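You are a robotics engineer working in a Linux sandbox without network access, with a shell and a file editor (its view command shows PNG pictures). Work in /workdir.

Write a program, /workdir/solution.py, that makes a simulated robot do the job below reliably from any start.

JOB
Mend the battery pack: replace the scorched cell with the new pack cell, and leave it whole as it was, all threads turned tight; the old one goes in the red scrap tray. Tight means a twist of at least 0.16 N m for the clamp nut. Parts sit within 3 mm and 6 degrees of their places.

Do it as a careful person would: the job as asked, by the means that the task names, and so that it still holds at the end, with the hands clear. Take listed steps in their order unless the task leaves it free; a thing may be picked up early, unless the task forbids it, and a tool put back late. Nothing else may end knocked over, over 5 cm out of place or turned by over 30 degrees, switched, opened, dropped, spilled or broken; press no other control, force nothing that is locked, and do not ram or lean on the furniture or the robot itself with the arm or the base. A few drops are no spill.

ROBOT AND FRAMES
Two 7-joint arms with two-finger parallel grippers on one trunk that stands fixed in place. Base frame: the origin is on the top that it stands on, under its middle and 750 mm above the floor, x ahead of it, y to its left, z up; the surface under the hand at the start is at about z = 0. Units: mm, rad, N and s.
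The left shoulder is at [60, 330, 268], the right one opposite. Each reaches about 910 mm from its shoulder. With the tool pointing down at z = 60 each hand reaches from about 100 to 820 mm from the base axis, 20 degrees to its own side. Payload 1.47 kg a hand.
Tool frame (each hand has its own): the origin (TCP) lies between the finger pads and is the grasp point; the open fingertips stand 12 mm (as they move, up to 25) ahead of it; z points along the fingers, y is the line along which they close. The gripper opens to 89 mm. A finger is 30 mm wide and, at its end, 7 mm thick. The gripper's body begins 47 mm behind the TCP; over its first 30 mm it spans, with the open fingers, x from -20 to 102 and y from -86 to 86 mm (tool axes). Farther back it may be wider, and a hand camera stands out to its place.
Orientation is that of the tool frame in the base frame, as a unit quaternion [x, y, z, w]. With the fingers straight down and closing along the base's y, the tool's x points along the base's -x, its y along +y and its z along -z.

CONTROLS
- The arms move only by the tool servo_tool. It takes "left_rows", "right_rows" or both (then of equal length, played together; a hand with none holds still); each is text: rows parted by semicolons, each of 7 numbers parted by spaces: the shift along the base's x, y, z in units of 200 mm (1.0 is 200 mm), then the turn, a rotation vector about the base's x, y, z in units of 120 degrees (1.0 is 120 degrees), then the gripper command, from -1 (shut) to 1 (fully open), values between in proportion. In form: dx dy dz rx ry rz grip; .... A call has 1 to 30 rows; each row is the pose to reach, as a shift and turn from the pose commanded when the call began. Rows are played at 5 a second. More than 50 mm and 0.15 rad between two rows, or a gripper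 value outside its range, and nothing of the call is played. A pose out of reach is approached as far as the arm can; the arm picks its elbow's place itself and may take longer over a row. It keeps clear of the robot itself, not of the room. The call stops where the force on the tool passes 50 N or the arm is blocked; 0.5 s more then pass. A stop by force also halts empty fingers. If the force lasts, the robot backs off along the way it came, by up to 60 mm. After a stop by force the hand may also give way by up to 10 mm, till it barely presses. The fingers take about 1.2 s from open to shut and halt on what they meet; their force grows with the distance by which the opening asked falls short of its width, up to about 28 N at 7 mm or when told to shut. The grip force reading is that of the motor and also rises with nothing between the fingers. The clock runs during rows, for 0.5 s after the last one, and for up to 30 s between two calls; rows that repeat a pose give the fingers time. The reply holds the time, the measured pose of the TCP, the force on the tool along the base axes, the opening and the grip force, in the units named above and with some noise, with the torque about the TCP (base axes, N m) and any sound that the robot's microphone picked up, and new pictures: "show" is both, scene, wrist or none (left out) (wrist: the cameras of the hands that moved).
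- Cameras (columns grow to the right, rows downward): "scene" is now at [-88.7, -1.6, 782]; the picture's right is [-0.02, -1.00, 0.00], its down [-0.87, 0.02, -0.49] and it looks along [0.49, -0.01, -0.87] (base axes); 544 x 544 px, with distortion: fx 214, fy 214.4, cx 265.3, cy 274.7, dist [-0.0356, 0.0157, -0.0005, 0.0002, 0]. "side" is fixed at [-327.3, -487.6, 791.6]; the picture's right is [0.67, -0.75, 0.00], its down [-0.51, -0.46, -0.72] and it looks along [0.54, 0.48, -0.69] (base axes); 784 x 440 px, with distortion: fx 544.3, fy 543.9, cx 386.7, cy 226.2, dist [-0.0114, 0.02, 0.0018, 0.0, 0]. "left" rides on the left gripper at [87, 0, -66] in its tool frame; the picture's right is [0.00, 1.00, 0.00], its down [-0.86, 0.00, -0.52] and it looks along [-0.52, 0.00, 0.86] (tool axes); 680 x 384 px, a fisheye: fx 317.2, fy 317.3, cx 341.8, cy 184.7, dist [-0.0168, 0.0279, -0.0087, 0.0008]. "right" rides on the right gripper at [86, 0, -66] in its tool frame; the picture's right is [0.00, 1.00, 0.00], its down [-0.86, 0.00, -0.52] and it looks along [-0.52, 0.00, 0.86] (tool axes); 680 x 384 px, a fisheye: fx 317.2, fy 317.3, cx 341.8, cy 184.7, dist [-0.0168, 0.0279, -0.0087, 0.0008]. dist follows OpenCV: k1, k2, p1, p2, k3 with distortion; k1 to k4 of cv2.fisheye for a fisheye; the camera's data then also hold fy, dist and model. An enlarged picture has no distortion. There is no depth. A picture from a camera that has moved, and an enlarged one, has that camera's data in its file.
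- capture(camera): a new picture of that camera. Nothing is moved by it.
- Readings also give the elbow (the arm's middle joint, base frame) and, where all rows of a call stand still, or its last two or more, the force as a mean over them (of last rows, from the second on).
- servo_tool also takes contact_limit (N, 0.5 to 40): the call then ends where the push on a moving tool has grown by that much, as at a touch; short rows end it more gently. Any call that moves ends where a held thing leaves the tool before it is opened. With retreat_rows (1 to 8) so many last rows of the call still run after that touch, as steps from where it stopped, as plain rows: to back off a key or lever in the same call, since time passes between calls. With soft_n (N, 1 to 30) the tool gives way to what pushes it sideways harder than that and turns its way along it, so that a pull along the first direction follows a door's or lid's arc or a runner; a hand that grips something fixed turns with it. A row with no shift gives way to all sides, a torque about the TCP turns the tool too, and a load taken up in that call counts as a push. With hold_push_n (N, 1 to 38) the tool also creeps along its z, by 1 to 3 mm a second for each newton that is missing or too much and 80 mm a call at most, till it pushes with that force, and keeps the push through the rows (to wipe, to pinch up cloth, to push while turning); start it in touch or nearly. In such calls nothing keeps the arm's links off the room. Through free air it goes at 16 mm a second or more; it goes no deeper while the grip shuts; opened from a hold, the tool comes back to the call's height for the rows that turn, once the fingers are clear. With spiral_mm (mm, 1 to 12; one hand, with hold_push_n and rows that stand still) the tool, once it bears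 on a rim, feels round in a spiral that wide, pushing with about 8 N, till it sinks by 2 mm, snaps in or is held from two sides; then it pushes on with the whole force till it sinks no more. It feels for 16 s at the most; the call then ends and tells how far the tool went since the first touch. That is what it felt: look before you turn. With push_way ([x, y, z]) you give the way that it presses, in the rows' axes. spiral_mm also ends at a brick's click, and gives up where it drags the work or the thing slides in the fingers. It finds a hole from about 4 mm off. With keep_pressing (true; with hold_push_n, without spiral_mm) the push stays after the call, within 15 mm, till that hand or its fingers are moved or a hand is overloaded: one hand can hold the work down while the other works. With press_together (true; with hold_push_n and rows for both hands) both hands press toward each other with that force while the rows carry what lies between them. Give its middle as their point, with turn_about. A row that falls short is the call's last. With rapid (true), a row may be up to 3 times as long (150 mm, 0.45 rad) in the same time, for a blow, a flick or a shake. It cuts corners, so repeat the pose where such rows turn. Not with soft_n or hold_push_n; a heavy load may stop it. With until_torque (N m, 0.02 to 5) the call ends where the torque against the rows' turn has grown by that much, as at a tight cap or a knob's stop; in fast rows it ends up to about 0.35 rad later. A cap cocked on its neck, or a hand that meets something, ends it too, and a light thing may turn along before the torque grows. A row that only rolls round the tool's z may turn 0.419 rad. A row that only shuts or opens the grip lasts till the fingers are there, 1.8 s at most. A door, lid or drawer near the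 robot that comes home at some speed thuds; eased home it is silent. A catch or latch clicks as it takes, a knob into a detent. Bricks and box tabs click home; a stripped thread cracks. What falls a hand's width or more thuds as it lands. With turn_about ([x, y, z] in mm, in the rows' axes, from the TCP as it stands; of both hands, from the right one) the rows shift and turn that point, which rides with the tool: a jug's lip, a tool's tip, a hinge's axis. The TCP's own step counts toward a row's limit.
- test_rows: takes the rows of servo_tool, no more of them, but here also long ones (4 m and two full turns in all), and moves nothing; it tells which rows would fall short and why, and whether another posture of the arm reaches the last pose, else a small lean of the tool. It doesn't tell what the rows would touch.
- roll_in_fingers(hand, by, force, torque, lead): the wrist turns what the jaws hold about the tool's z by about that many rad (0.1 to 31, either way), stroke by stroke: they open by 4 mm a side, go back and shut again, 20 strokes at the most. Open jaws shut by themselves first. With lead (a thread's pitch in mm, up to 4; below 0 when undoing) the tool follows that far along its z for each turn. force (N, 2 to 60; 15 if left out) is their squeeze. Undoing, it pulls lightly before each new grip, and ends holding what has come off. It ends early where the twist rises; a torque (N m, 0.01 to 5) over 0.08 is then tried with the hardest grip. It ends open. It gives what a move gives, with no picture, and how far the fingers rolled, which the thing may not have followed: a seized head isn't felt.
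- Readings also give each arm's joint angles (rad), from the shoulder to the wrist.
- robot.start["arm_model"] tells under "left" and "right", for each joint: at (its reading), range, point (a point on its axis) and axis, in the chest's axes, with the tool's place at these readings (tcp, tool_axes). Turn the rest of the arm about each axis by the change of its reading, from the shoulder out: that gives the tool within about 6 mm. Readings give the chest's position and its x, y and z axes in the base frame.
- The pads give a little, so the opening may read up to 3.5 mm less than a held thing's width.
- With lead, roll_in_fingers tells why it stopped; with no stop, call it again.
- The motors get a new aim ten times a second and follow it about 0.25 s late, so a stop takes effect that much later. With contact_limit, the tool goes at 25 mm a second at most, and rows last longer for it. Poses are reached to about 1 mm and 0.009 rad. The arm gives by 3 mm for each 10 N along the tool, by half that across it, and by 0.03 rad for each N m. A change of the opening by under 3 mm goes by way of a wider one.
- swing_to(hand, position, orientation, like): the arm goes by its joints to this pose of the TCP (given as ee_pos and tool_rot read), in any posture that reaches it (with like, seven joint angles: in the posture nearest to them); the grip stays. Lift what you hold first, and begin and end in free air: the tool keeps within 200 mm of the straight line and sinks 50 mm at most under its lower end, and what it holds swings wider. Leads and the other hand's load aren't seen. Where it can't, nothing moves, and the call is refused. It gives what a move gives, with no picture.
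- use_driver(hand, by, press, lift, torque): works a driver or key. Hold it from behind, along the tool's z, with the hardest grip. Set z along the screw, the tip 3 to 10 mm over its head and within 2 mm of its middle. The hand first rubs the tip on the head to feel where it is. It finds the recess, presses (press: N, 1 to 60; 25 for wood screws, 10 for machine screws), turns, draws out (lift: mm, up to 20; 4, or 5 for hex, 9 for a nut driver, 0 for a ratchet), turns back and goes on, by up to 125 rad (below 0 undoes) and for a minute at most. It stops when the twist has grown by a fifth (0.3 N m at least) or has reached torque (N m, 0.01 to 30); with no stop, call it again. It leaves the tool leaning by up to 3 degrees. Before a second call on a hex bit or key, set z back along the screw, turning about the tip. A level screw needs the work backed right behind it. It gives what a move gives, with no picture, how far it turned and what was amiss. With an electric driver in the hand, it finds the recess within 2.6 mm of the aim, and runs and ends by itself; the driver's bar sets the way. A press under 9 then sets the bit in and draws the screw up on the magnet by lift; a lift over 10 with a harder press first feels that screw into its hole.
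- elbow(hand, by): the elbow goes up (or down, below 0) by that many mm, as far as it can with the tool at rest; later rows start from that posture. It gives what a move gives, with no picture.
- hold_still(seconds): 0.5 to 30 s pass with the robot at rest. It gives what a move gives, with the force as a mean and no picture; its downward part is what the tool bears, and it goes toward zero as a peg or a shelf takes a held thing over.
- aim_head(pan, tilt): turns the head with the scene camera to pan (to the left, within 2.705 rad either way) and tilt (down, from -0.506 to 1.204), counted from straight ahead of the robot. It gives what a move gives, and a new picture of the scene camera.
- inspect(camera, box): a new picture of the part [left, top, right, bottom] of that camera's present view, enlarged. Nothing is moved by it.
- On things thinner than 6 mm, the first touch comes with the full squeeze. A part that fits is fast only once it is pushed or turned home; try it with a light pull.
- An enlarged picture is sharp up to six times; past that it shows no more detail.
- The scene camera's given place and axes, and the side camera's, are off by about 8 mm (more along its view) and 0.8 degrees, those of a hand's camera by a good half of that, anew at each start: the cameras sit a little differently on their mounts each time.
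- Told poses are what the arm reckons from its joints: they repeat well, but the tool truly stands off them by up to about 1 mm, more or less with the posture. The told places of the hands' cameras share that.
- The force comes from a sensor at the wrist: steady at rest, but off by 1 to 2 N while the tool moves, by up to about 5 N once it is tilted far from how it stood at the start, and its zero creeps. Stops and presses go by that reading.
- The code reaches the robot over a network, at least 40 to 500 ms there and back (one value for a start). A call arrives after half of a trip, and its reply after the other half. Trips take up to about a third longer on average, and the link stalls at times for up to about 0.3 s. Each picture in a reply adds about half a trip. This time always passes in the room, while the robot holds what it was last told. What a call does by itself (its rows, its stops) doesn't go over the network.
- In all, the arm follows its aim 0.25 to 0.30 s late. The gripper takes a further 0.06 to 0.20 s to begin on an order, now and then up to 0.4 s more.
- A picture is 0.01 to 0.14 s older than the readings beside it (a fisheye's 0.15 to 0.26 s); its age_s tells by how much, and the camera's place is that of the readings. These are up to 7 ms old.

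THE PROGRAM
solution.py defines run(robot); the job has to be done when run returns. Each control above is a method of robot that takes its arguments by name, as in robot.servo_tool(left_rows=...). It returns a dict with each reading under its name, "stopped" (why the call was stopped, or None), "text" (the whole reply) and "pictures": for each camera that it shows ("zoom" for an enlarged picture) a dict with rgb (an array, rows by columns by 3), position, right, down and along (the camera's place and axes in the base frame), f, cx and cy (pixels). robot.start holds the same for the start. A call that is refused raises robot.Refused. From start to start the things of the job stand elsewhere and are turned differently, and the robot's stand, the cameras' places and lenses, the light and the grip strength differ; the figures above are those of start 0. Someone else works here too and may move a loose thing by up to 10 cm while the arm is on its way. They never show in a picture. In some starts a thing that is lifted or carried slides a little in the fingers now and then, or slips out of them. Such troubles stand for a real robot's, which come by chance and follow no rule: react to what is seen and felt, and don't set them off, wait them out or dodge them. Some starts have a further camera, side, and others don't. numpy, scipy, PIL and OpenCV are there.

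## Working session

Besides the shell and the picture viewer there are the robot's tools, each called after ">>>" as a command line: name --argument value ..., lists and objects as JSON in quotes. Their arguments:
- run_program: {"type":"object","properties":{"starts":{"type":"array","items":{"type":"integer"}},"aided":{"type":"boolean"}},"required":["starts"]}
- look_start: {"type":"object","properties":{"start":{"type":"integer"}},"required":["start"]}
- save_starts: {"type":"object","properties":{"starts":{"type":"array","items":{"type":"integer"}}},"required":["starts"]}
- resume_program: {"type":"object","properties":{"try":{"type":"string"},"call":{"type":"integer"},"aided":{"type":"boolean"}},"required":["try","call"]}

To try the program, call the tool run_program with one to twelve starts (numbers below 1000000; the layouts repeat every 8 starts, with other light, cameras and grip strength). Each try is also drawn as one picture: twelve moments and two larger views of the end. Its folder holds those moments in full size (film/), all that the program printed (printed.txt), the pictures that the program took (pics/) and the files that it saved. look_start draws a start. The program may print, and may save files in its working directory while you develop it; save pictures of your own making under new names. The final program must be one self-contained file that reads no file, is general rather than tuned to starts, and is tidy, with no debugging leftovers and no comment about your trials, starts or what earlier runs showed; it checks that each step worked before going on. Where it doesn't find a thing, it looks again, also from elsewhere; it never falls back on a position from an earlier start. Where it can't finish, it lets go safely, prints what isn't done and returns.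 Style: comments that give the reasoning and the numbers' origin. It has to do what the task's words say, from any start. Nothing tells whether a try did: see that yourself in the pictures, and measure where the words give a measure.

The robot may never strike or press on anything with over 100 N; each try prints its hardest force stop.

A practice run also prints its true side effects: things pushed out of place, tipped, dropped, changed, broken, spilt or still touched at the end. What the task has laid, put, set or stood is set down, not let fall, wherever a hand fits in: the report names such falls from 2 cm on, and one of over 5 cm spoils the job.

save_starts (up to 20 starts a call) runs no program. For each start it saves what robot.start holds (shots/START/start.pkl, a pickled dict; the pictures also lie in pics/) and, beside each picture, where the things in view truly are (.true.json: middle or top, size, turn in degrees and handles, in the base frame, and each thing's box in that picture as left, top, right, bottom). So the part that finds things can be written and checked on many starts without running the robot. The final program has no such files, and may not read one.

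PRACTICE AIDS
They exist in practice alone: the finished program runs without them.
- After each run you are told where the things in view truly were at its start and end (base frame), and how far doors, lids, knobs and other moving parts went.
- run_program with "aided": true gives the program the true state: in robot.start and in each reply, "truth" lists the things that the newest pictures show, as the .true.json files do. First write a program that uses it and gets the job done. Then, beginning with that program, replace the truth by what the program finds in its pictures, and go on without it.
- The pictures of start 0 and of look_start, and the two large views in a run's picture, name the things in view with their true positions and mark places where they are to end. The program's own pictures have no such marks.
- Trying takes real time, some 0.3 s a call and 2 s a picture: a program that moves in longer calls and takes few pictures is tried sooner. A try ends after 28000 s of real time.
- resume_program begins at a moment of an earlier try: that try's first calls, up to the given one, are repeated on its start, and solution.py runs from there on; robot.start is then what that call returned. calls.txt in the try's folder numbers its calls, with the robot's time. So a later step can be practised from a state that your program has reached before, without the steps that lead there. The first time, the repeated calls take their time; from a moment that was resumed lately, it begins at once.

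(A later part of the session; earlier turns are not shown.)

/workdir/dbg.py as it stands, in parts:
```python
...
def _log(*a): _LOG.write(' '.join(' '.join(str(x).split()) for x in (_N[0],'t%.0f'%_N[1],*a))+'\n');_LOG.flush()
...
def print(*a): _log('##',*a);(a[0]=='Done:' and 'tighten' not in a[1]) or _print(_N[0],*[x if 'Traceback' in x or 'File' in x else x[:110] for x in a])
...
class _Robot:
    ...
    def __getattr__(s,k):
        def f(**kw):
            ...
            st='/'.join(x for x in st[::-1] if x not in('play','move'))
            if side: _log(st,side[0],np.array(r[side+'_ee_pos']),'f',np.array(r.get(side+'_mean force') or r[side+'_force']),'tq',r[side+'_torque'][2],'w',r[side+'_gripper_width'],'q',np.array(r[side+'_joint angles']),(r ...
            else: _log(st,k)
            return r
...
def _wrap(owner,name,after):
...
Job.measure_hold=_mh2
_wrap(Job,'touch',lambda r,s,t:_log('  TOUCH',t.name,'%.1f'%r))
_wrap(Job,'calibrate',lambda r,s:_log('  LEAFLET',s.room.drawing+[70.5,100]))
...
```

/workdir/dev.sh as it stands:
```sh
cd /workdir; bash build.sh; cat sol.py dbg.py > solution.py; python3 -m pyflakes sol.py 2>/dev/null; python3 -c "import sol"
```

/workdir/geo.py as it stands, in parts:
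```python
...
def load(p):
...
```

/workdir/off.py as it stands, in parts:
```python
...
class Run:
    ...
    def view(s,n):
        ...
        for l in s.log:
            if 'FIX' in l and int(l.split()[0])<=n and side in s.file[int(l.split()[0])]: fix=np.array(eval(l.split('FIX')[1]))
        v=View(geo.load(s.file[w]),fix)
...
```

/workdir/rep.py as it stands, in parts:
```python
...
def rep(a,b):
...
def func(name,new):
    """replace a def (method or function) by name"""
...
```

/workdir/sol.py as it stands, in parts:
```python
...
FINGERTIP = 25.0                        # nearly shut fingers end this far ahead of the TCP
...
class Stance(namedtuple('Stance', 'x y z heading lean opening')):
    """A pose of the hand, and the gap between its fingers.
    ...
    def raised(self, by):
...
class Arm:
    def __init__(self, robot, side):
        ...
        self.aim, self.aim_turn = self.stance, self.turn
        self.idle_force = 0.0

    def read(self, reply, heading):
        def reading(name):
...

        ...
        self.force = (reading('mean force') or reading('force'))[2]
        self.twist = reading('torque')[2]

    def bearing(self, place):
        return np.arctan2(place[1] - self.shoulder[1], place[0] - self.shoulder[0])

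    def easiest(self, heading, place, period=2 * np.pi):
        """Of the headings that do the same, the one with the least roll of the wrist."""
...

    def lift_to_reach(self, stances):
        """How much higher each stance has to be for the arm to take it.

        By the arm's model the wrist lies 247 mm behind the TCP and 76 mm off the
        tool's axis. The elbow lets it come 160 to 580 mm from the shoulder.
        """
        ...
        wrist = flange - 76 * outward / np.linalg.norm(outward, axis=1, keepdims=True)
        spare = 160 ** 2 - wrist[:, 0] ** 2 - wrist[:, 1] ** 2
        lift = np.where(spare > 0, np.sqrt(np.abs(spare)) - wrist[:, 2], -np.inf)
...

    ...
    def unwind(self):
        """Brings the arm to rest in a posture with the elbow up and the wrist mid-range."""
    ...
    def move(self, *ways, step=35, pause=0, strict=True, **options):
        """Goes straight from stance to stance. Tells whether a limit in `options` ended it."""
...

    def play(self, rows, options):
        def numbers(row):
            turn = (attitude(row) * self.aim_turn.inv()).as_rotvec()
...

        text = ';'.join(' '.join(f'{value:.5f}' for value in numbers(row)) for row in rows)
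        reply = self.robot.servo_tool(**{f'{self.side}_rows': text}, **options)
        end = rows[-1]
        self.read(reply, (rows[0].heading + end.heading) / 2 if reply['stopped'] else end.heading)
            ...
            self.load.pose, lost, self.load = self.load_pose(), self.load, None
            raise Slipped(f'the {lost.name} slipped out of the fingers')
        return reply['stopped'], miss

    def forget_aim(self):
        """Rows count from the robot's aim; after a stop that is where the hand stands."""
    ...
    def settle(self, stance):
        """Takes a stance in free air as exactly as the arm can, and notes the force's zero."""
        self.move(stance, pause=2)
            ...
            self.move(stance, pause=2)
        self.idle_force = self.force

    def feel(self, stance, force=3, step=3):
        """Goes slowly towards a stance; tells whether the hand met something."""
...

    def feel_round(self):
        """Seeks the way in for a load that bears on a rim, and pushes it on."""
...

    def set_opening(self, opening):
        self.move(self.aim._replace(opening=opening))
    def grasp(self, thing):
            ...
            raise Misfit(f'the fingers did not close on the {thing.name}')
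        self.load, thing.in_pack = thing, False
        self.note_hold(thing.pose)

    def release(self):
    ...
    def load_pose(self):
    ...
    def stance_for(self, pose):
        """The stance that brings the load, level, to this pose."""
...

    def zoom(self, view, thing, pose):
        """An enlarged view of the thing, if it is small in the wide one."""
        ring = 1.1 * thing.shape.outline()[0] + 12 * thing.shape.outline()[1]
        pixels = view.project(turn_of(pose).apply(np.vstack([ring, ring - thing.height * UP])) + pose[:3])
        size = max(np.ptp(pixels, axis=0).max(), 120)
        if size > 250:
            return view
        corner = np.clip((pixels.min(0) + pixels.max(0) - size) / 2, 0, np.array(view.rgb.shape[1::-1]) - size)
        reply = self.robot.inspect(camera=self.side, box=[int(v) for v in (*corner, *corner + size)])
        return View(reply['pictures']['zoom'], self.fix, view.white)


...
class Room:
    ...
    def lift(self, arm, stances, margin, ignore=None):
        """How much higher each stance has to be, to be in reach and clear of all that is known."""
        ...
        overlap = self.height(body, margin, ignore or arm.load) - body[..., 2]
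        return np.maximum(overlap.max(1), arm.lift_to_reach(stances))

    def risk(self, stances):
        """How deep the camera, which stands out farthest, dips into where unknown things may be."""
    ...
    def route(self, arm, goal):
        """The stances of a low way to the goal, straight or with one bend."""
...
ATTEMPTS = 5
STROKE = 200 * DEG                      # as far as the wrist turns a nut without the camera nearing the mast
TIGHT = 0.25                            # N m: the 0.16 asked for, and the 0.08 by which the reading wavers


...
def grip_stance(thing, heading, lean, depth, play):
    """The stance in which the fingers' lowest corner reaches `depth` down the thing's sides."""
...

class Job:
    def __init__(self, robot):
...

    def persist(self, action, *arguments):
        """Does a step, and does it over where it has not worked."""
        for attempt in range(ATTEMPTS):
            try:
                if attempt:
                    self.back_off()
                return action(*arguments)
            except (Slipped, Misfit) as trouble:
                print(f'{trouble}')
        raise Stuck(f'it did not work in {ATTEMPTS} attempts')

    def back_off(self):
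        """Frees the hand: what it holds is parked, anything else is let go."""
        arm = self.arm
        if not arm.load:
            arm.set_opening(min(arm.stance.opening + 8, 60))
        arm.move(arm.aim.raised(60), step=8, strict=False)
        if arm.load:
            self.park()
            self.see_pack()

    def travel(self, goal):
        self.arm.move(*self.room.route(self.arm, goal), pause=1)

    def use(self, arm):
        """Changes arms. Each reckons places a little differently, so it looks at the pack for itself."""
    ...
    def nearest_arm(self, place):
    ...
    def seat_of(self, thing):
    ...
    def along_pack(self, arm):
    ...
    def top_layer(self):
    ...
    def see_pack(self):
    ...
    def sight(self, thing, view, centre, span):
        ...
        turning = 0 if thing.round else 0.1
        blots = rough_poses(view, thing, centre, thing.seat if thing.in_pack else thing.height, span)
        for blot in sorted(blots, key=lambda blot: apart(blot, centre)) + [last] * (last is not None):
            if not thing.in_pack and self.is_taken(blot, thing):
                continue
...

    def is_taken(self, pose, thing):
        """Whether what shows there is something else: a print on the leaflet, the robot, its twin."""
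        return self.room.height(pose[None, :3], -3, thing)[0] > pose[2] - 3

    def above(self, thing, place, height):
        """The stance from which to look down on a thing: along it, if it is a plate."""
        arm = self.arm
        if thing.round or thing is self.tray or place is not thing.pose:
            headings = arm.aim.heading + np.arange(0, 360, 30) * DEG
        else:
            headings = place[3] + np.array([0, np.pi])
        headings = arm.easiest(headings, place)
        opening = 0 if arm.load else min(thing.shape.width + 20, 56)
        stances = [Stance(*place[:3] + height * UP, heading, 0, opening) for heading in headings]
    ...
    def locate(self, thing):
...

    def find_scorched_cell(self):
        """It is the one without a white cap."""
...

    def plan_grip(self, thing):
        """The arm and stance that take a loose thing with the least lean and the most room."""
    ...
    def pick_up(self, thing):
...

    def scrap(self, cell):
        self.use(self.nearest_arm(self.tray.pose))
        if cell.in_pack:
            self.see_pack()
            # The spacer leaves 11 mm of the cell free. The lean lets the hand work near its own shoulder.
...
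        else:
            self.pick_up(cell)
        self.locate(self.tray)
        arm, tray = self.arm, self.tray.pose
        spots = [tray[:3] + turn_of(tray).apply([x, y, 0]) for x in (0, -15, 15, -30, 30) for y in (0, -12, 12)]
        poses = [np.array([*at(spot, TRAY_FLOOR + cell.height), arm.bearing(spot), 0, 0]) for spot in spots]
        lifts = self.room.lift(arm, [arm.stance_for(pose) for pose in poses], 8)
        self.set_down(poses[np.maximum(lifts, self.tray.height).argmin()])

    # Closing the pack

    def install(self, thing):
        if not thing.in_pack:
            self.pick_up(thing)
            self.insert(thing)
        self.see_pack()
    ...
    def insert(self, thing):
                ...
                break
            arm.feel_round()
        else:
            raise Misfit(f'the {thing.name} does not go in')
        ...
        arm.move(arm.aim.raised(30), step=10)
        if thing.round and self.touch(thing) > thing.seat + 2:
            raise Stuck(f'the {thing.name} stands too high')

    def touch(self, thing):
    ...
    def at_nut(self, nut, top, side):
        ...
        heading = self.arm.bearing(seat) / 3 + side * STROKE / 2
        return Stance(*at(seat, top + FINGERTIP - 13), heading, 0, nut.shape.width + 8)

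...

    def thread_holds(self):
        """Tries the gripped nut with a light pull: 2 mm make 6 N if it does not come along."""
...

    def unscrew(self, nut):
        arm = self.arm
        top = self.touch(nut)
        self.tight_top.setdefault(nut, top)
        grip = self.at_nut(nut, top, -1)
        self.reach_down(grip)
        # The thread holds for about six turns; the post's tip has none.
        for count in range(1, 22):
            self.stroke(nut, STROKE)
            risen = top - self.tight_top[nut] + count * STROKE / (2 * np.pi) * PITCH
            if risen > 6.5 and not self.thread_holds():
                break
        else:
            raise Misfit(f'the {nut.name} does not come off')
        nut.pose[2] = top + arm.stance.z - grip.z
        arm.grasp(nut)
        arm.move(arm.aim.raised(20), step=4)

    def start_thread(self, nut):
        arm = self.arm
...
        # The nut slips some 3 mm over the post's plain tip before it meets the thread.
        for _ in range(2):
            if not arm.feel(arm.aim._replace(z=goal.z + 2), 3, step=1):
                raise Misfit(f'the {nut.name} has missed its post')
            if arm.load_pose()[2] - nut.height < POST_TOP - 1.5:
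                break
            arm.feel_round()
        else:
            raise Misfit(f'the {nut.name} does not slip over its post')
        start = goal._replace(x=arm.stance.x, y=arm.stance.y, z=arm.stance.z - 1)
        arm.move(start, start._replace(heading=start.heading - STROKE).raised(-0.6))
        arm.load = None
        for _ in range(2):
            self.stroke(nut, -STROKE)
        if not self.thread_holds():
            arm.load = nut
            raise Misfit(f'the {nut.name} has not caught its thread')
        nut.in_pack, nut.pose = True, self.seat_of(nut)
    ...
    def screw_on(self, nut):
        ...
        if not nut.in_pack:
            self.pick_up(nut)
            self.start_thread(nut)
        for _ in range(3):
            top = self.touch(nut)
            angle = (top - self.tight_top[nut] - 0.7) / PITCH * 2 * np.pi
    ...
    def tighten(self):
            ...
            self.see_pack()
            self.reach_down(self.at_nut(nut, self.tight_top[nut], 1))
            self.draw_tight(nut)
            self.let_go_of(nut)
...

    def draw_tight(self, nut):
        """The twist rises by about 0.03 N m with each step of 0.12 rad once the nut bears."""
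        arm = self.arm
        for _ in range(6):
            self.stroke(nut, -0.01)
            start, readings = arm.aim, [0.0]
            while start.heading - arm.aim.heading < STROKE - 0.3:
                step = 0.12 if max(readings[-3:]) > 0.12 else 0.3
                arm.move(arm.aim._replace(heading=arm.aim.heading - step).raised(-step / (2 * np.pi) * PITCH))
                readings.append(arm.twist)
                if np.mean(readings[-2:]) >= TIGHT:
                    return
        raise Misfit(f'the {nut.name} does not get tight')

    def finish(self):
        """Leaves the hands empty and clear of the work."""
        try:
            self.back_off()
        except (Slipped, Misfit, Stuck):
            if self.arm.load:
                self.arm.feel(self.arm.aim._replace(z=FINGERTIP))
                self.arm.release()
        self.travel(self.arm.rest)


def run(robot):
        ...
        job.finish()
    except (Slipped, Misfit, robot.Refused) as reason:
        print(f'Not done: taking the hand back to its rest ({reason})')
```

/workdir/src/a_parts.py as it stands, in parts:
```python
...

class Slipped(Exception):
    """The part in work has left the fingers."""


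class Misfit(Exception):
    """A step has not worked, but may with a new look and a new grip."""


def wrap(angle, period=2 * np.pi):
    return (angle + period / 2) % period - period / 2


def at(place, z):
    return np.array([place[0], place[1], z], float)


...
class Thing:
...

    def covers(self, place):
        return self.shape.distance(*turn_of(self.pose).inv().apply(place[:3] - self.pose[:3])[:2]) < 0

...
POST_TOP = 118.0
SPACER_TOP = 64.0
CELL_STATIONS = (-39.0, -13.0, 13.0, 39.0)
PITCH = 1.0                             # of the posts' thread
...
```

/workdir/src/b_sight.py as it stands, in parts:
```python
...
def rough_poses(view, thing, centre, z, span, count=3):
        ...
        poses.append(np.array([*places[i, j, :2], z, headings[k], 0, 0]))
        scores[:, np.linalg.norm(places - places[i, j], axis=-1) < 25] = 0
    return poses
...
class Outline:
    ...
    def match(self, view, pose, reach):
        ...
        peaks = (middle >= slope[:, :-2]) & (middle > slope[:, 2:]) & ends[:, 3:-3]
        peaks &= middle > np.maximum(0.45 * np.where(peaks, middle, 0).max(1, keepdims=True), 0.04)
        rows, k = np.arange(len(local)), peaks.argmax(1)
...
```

```bash
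cd /workdir && grep "draw_tight" runs/023_start33/log.txt | awk '{for(i=1;i<=NF;i++) if($i=="tq") printf "%s%s ", ($3 ~ /stroke/ ? "\n|" : ""), $(i+1)}'; echo; cat > e2.py <<'E'
from rep import *
# ---- sight
rep("keepdims=True), 0.04)","keepdims=True), 0.015)")
rep("axis=-1) < 25] = 0","axis=-1) < thing.shape.length / 2 + 12] = 0")
func('zoom','''
    def zoom(self, view, thing, pose):
        """An enlarged view of the thing, which is sharper than the wide one."""
        ring = 1.1 * thing.shape.outline()[0] + 12 * thing.shape.outline()[1]
        pixels = view.project(turn_of(pose).apply(np.vstack([ring, ring - thing.height * UP])) + pose[:3])
        frame = np.array(view.rgb.shape[1::-1])
        size = np.clip(np.ptp(pixels, axis=0).max(), 120, frame.min())
        corner = np.clip((pixels.min(0) + pixels.max(0) - size) / 2, 0, frame - size)
        reply = self.robot.inspect(camera=self.side, box=[int(v) for v in (*corner, *corner + size)])
        return View(reply['pictures']['zoom'], self.fix, view.white)
''')
# ---- arm
rep("self.idle_force = 0.0\n","self.idle_force = self.idle_twist = 0.0\n")
rep("        self.idle_force = self.force\n","        self.idle_force, self.idle_twist = self.force, self.twist\n")
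rep("notes the force's zero","notes the sensor's zero")
rep("        self.twist = reading('torque')[2]\n","""        self.twist = reading('torque')[2]
        # Left to itself, the elbow creeps round the shoulder until a joint is at its end.
        self.wound_up = abs(reading('joint angles')[0]) > 2 or abs(reading('joint angles')[2]) > 1.5
""")
rep('''    def play(self, rows, options):
        def numbers(row):''','''    def as_rows(self, stances):
        """The stances as the robot takes them: shifts and turns from its present aim."""
        def numbers(row):''')
rep('''        text = ';'.join(' '.join(f'{value:.5f}' for value in numbers(row)) for row in rows)
        reply = self.robot.servo_tool(**{f'{self.side}_rows': text}, **options)
''','''        return {f'{self.side}_rows': ';'.join(' '.join(f'{n:.5f}' for n in numbers(row)) for row in stances)}

    def reaches(self, stances):
        """Asks the robot, which also knows how near the hand may come to its own column."""
        return 'fall short' not in self.robot.test_rows(**self.as_rows(stances))['text']

    def play(self, rows, options):
        reply = self.robot.servo_tool(**self.as_rows(rows), **options)
''')
rep("raise Slipped(f'the {lost.name} slipped out of the fingers')","raise Lost(lost, 'slipped out of the fingers')")
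rep('''class Slipped(Exception):
    """The part in work has left the fingers."""


''','')
rep('''with a new look and a new grip."""
''','''with a new look and a new grip."""


class Lost(Misfit):
    """A part has left the fingers before its time and has to be looked for."""

    def __init__(self, thing, how):
        super().__init__(f'the {thing.name} {how}')
        self.thing = thing
''')
rep('''    def set_opening(self''','''    def lift_out(self, height, pull):
        """Lifts what is gripped, unless that takes more than `pull`: the pack tips at 4 N and lifts at 6 to 9."""
        start = self.aim
        for rise in (2, 5, height):
            self.move(start.raised(rise), step=8, pause=3, strict=False)
            if self.idle_force - self.force > pull:
                self.move(start, step=4, strict=False)
                return False
        return True

    def set_opening(self''')
# ---- room
rep("return np.maximum(overlap.max(1), arm.lift_to_reach(stances))","return np.maximum(overlap.max(1), arm.lift_to_reach(stances, margin))")
rep("def lift_to_reach(self, stances):","def lift_to_reach(self, stances, margin):")
rep("spare = 160 ** 2","spare = (155 + margin) ** 2")
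rep("come 160 to 580","come 155 to 580")
# ---- job
rep('''TIGHT = 0.25                            # N m: the 0.16 asked for, and the 0.08 by which the reading wavers
''','''TIGHT = 0.16                            # N m, as the job asks
''')
func('persist','''
    def persist(self, action, *arguments):
        """Does a step, and does it over where it has not worked."""
        lost = None
        for attempt in range(ATTEMPTS):
            try:
                if attempt:
                    self.back_off()
                if self.arm.wound_up:
                    self.arm.unwind()
                if lost:
                    self.look_for(lost)
                    lost = None
                return action(*arguments)
            except Misfit as trouble:
                print(f'Trying again: {trouble}')
                if isinstance(trouble, Lost):
                    lost = trouble.thing
        raise Stuck(f'it did not work in {ATTEMPTS} attempts')
''')
func('back_off','''
    def back_off(self):
        """Frees the hand: what it holds is parked, anything else is let go."""
        arm = self.arm
        if arm.load:
            self.lift_load(max(POST_TOP + 12 + arm.load.height - arm.load_pose()[2], 10))
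            self.park()
            self.see_pack()
        else:
            arm.set_opening(min(arm.stance.opening + 8, 60))
            arm.move(arm.aim.raised(40), step=8, strict=False)
''')
rep('''            headings = arm.aim.heading + np.arange(0, 360, 30) * DEG
        else:
            headings = place[3] + np.array([0, np.pi])
        headings = arm.easiest(headings, place)
''','''            headings = arm.easiest(arm.aim.heading + np.arange(0, 360, 30) * DEG, place)
        else:
            headings = self.grip_headings(arm, thing)
''')
func('plan_grip','''
    def grip_headings(self, arm, thing):
        """A plate is always taken alike, so that it goes back the same way round as it came off."""
        turns = np.arange(0, 360, 15) * DEG if thing.round else [self.along_pack(arm) - self.spacer.pose[3]]
        return arm.easiest(thing.pose[3] + np.array(turns), thing.pose)

    def plan_grip(self, thing):
        """The arm and stance that take a loose thing with the least lean and the most room."""
        options = []
        for arm in self.arms:
            grips = np.array([grip_stance(thing, heading, lean * DEG, min(thing.height - 1.3, 15), 14)
                              for heading in self.grip_headings(arm, thing)
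                              for lean in (0, -10, -20, -30, -40, 15, 30)])
            overlap = self.room.lift(arm, grips, 3, thing)
            costs = (5 * self.room.risk(grips) + 100 * np.abs(grips[:, 4]) + 5 * np.abs(grips[:, 3] - arm.aim.heading)
                     + 0.2 * apart(arm.shoulder, thing.pose))
            options += [(costs[i], arm, Stance(*grips[i])) for i in np.flatnonzero(overlap < 1)]
        for _, arm, grip in sorted(options, key=lambda option: option[0]):
            # Tried 5 mm nearer to the column and lower, lest it be on the very edge of the reach.
            worst = Stance(*grip.point - 5 * (towards(arm.bearing(grip)) + UP), *grip[3:])
            if arm.reaches(self.room.route(arm, grip.raised(35)) + [worst]):
                return arm, grip
        raise Misfit(f'no hand gets at the {thing.name}')
''')
func('take','''
    def take(self, thing, grip, height):
        self.reach_down(grip)
        self.arm.grasp(thing)
        self.lift_load(height)

    def lift_load(self, height):
        arm, thing = self.arm, self.arm.load
        # The heaviest plate weighs 1.4 N, and the posts rub a little.
        if not arm.lift_out(height, NUT_PULL if thing in self.nuts else 5):
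            arm.release()
            raise Lost(thing, 'is caught on the pack')
''')
rep('''TIGHT = 0.16 ''','''NUT_PULL = 2.5                          # N: a nut that bears this pull is on its thread
TIGHT = 0.16 ''')
rep("top + FINGERTIP - 13","top + FINGERTIP - 12")
func('stroke','''
    def stroke(self, nut, angle):
        """Takes a new grip and turns the nut by `angle` (above 0 undoes it), following the thread."""
        arm = self.arm
        start = self.at_nut(nut, 0, -np.sign(angle))._replace(z=arm.aim.z)
        shut = start._replace(opening=0)
        arm.move(start._replace(heading=arm.aim.heading), start, shut, turned(shut, angle))
        if arm.stance.opening < nut.shape.width - 6:
            nut.in_pack = False
            raise Lost(nut, 'has left its post')
''')
rep('''class Job:''','''def turned(stance, angle):
    """A stance turned along the posts' thread."""
    return stance._replace(heading=stance.heading + angle).raised(angle / (2 * np.pi) * PITCH)


class Job:''')
func('thread_holds','')
func('unscrew','''
    def unscrew(self, nut):
        arm = self.arm
        top = self.touch(nut)
        self.tight_top.setdefault(nut, top)
        grip = self.at_nut(nut, top, -1)
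        self.reach_down(grip)
        # The thread holds for about seven turns; the post's tip has none.
        for count in range(1, 22):
            self.stroke(nut, STROKE)
            risen = top - self.tight_top[nut] + count * STROKE / (2 * np.pi) * PITCH
            if risen > 6.5 and arm.lift_out(20, NUT_PULL):
                nut.pose[2] = top + arm.stance.z - grip.z
                arm.take_over(nut)
                return
        raise Misfit(f'the {nut.name} does not come off')
''')
rep('''        self.load, thing.in_pack = thing, False
''','''        self.take_over(thing)

    def take_over(self, thing):
        self.load, thing.in_pack = thing, False
''')
func('start_thread','''
    def start_thread(self, nut):
        arm = self.arm
        goal = self.bring_over(nut, self.at_nut(nut, 0, 1).heading)
        if not arm.feel(goal.raised(2), 4, step=1):
            raise Misfit(f'the {nut.name} has missed its post')
        # The post's pointed tip centres the nut, which sinks by 4 mm to the thread.
        arm.press(4)
        if arm.load_pose()[2] - nut.height > POST_TOP - 1.5:
            raise Misfit(f'the {nut.name} does not slip over its post')
        start = Stance(*arm.stance.point, *goal[3:])
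        arm.move(start, turned(start, -STROKE))
        arm.load, nut.in_pack, nut.pose = None, True, self.seat_of(nut)
        for _ in range(2):
            self.stroke(nut, -STROKE)
        if arm.lift_out(20, NUT_PULL):
            arm.load, nut.in_pack = nut, False
            raise Misfit(f'the {nut.name} has not caught its thread')
        self.let_go_of(nut)
''')
func('feel_round','''
    def press(self, force, **options):
        """Lets the hand sink until it bears down with that force."""
        self.move(self.aim, pause=8, strict=False, hold_push_n=force, push_way=[0, 0, -1], **options)
        self.forget_aim()
''')
rep("            arm.feel_round()\n","            arm.press(7, spiral_mm=4)\n")
rep('''            self.pick_up(nut)
''','''            self.pick_up(nut)
            if abs(self.arm.hold.lean) > 2 * DEG:
                raise Misfit(f'the {nut.name} has to lie where the upright hand can take it')
''')
rep("self.at_nut(nut, self.tight_top[nut], 1)","self.at_nut(nut, self.tight_top[nut] + 0.7, 1)")
func('draw_tight','''
    def draw_tight(self, nut):
        """Turns on in small steps, and no further than needed: a tight nut takes the loose pack along.

        The twist grows over the last half turn. A single reading is off by up to
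        0.1 N m, so the mean of the last few has to exceed TIGHT by a safe margin.
        """
        arm, readings = self.arm, [0.0] * 10
        for _ in range(5):
            self.stroke(nut, -0.01)
            end = arm.aim.heading - STROKE + 0.3
            while arm.aim.heading > end:
                arm.move(turned(arm.aim, -0.12 if max(readings[-3:]) > 0.12 else -0.3))
                readings.append(arm.twist - arm.idle_twist)
                if any(np.mean(readings[-n:]) > TIGHT + margin for n, margin in ((3, 0.1), (5, 0.07), (10, 0.03))):
                    return
        raise Stuck(f'the {nut.name} does not get tight')
''')
func('finish','''
    def finish(self):
        """Leaves the hands empty and clear of the work."""
        try:
            self.back_off()
        except (Misfit, Stuck):
            if self.arm.load:
                self.arm.feel(self.arm.aim._replace(z=FINGERTIP))
                self.arm.release()
        self.travel(self.arm.rest)
''')
rep("except (Slipped, Misfit, robot.Refused)","except (Misfit, robot.Refused)")
# ---- lost parts
func('levels','''
    def levels(self, thing, place, reach=0):
        """The heights at which the top of a level thing can be, within `reach` of that place."""
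        if thing.in_pack:
            return [thing.seat]
        levels = [thing.height]
        if thing is self.new_cell or (thing is not self.tray and self.tray.covers(place)):
            levels.append(TRAY_FLOOR + thing.height)
        if thing is not self.tray and self.spacer.covers(place, 30 + reach):
            levels += [z + thing.height for z in (BASE_TOP, max(self.top_layer().seat, CELL_TOP), POST_TOP)]
        return levels
''')
rep('''    def covers(self, place):
        return self.shape.distance(*turn_of(self.pose).inv().apply(place[:3] - self.pose[:3])[:2]) < 0''','''    def covers(self, place, margin=0):
        return self.shape.distance(*turn_of(self.pose).inv().apply(place[:3] - self.pose[:3])[:2]) < margin''')
rep("SPACER_TOP = 64.0\n","CELL_TOP = 75.0\nSPACER_TOP = 64.0\nBASE_TOP = 10.0\n")
rep('''        blots = rough_poses(view, thing, centre, thing.seat if thing.in_pack else thing.height, span)
''','''        heights = {round(z / 25): z for z in self.levels(thing, centre, span / 3)[::-1]}.values()
        blots = [blot for z in heights for blot in rough_poses(view, thing, centre, z, span)]
''')
func('is_taken','''
    def is_taken(self, pose, thing):
        """Whether what shows there is something else: a print on the leaflet, the robot, its twin."""
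        height = self.room.height(pose[None, :3], -3, thing)[0]
        return height > pose[2] - 3 and height != self.tray.height
''')
rep('''    def find_scorched_cell(self):''','''    def look_for(self, thing):
        """Finds a part that was lost. Over the pack, it may have fallen into its seat."""
        if thing in (self.old_cell, self.new_cell) and apart(thing.pose, self.seat_of(thing)) < 10:
            # Too little shows of a cell in its hole.
            thing.in_pack = abs(self.touch(thing, 30) - thing.seat) < 2
        if not thing.in_pack:
            self.locate(thing)
            thing.in_pack = np.linalg.norm((thing.pose - self.seat_of(thing))[:3]) < 3

    def find_scorched_cell(self):''')
func('touch','''
    def touch(self, thing, reach=13):
        """The height of a part's top in the pack, felt with the shut fingers from `reach` over its seat."""
        arm, seat = self.arm, self.seat_of(thing)
        stance = Stance(*seat[:3] + FINGERTIP * UP, self.along_pack(arm), 0, 0)
        self.travel(stance.raised(reach + 5)._replace(opening=arm.aim.opening))
        arm.set_opening(0)
        arm.settle(stance.raised(reach))
        arm.feel(stance.raised(-5), 3, step=1)
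        top = arm.stance.z - FINGERTIP
        arm.move(stance.raised(reach + 5))
        return top
''')
rep('''        if thing.round and self.touch(thing) > thing.seat + 2:
            raise Stuck(f'the {thing.name} stands too high')
''','''        if thing.round and abs(self.touch(thing) - thing.seat) > 2:
            raise Stuck(f'the {thing.name} has not sunk into its seat')
''')
rep('''    def unscrew(self, nut):
        arm = self.arm
        top = self.touch(nut)
''','''    def top_of(self, nut):
        top = self.touch(nut)
        if top < nut.seat - 3.5:
            nut.in_pack = False
            raise Lost(nut, 'is not on its post')
        return top

    def unscrew(self, nut):
        arm = self.arm
        top = self.top_of(nut)
''')
rep("            top = self.touch(nut)\n            angle","            self.see_pack()\n            top = self.top_of(nut)\n            angle")
rep('''                self.see_pack()
                return
''','''                return
''')
func('scrap','''
    def scrap(self, cell):
        if cell.in_pack:
            self.use(self.nearest_arm(self.tray.pose))
            self.see_pack()
            # The spacer leaves 11 mm of the cell free. The lean lets the hand work near its own shoulder.
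            self.take(cell, grip_stance(cell, self.along_pack(self.arm), -20 * DEG, 9.5, 8), 75)
        elif not self.tray.covers(cell.pose, -8):
            self.pick_up(cell)
        if self.arm.load:
            self.locate(self.tray)
            arm, tray = self.arm, self.tray.pose
            spots = [tray[:3] + turn_of(tray).apply([x, y, 0]) for x in (0, -15, 15, -30, 30) for y in (0, -12, 12)]
            poses = [np.array([*at(spot, TRAY_FLOOR + cell.height), arm.bearing(spot), 0, 0]) for spot in spots]
            lifts = self.room.lift(arm, [arm.stance_for(pose) for pose in poses], 8)
            self.set_down(poses[np.maximum(lifts, self.tray.height).argmin()])
        self.locate(self.tray)
        self.locate(cell)
        if not self.tray.covers(cell.pose, -8):
            raise Misfit(f'the {cell.name} is not in the {self.tray.name}')
''')
s=open('off.py').read().replace("side in s.file[int(l.split()[0])]","side in s.file[max(k for k in s.calls if k<=int(l.split()[0]) and 'zoom' not in s.file[k])]");open('off.py','w').write(s)
s=open('dbg.py').read().replace("'w',r[side+'_gripper_width'],","'w',r[side+'_gripper_width'],'g',r[side+'_grasp_force'],").replace("if side: _log","if side and k!='test_rows': _log").replace("else: _log(st,k)","else: _log(st,k+(' '+r['text'][:110] if k=='test_rows' else ''))")
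s=s.replace("_wrap(Job,'touch',lambda r,s,t:","_wrap(Job,'touch',lambda r,s,t,*a:");open('dbg.py','w').write(s)
E
python3 e2.py && bash dev.sh && python3 t9.py && python3 t3.py 2>&1 | tail -3; cat t3.py
```

```text
|0.03 0.02 -0.02 -0.02 0.02 0.02 -0.01 -0.02 -0.02 0.0 -0.02 0.0 
|0.01 0.03 0.01 0.01 0.02 0.03 0.03 0.07 0.1 0.15 0.18 0.21 0.22 0.13 0.14 
|0.12 0.3 0.35 
|0.0 0.0 0.05 0.04 0.07 0.08 0.0 0.06 0.08 0.07 0.14 0.11 0.1 
|0.13 0.03 0.12 0.14 0.12 0.16 0.14 0.14 0.15 0.15 0.12 0.13 0.19 0.33 
|0.28 0.09 0.3 0.24 
left nut [ 306.   -354.     15.      1.57] 0.3 0.1 [155.5  -37.   156.09   1.59]
right nut [ 306.   -306.     15.     -1.57] 0.2 0.1 [ 125.5  -133.    155.67    0.01]
lid [ 378.   -330.     10.     -1.57] 0.2 0.1 [ 191.5  -265.    180.3     0.01]
protection board [ 426.   -534.      8.     -1.57] 0.4 0.1 [ 155.5  -127.    156.32    0.01]
pressure pad [ 270. -474.    8.    0.] 0.1 0.1 [ 227.5  -277.    164.85    0.8 ]
bus bar [ 486.   -534.      6.     -1.57] 0.5 0.1 [ 185.5  -187.    155.21    0.01]
left nut [ 282.   -438.     15.      1.57] 0.2 0.1 [173.5  -79.   158.65   1.59]
right nut [ 306. -354.   15.    0.] 0.2 0.1 [  95.5  -157.    182.85    0.8 ]
lid [ 378.   -330.     10.     -1.57] 0.2 0.1 [ 191.5  -265.    188.      0.01]
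protection board [ 426.   -534.      8.     -1.57] 0.3 0.1 [ 155.5  -187.    171.35    0.01]
pressure pad [ 498.   -534.      8.     -1.57] 0.5 0.1 [ 191.5  -247.    175.86    0.01]
bus bar [ 486. -654.    6.    0.] 0.6 0.1 [ 215.5  -307.    174.93    0.8 ]
    ims=ims+[np.zeros_like(ims[0])]*(-len(ims)%cols)
                           ~~~^^^
IndexError: list index out of range
from off import *
import pickle
FIX=pickle.load(open('fix.pkl','rb'))
bar,pad,board,lid=make_plates()
T={'lid':(lid,'pack lid'),'board':(board,'protection board'),'pad':(pad,'pressure pad'),'bar':(bar,'copper bus bar'),'cells':(make_spacer(),'cell spacer'),'nut':(make_nut('n',0),'clamp nut'),'new':(make_new_cell(),'pack cell'),'old':(make_scorched_cell(),'scorched cell'),'tray':(make_tray(),'red scrap tray')}
ims=[]
for arg in sys.argv[1:]:
    tag,_,k=arg.partition(':');k=k or tag.split('_')[-1];th,name=T[k];print(arg)
    for s in (16,18,19,20,21,23):
        for c in pics(s,tag):
            v=View(c,FIX[s,c['side']])
            try: t=true(c,name)
            except Exception as e: print('no truth');continue
            ps=rough_poses(v,th,t,t[2],30)
            if not ps: print('  ',s,'none');ims.append(draw(v,th.rims,t,300));continue
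            p,q=fit_pose(v,th.rims,ps[0],[5,5,0,0 if th.round else .1,0,0])
            print('  ',s,diff(ps[0],t)[[0,1]],diff(p,t)[[0,1] if th.round else [0,1,3]],'%.2f'%q,end='');ims.append(draw(v,th.rims,p,300))
    print()
sheet(ims[:36],6)
```

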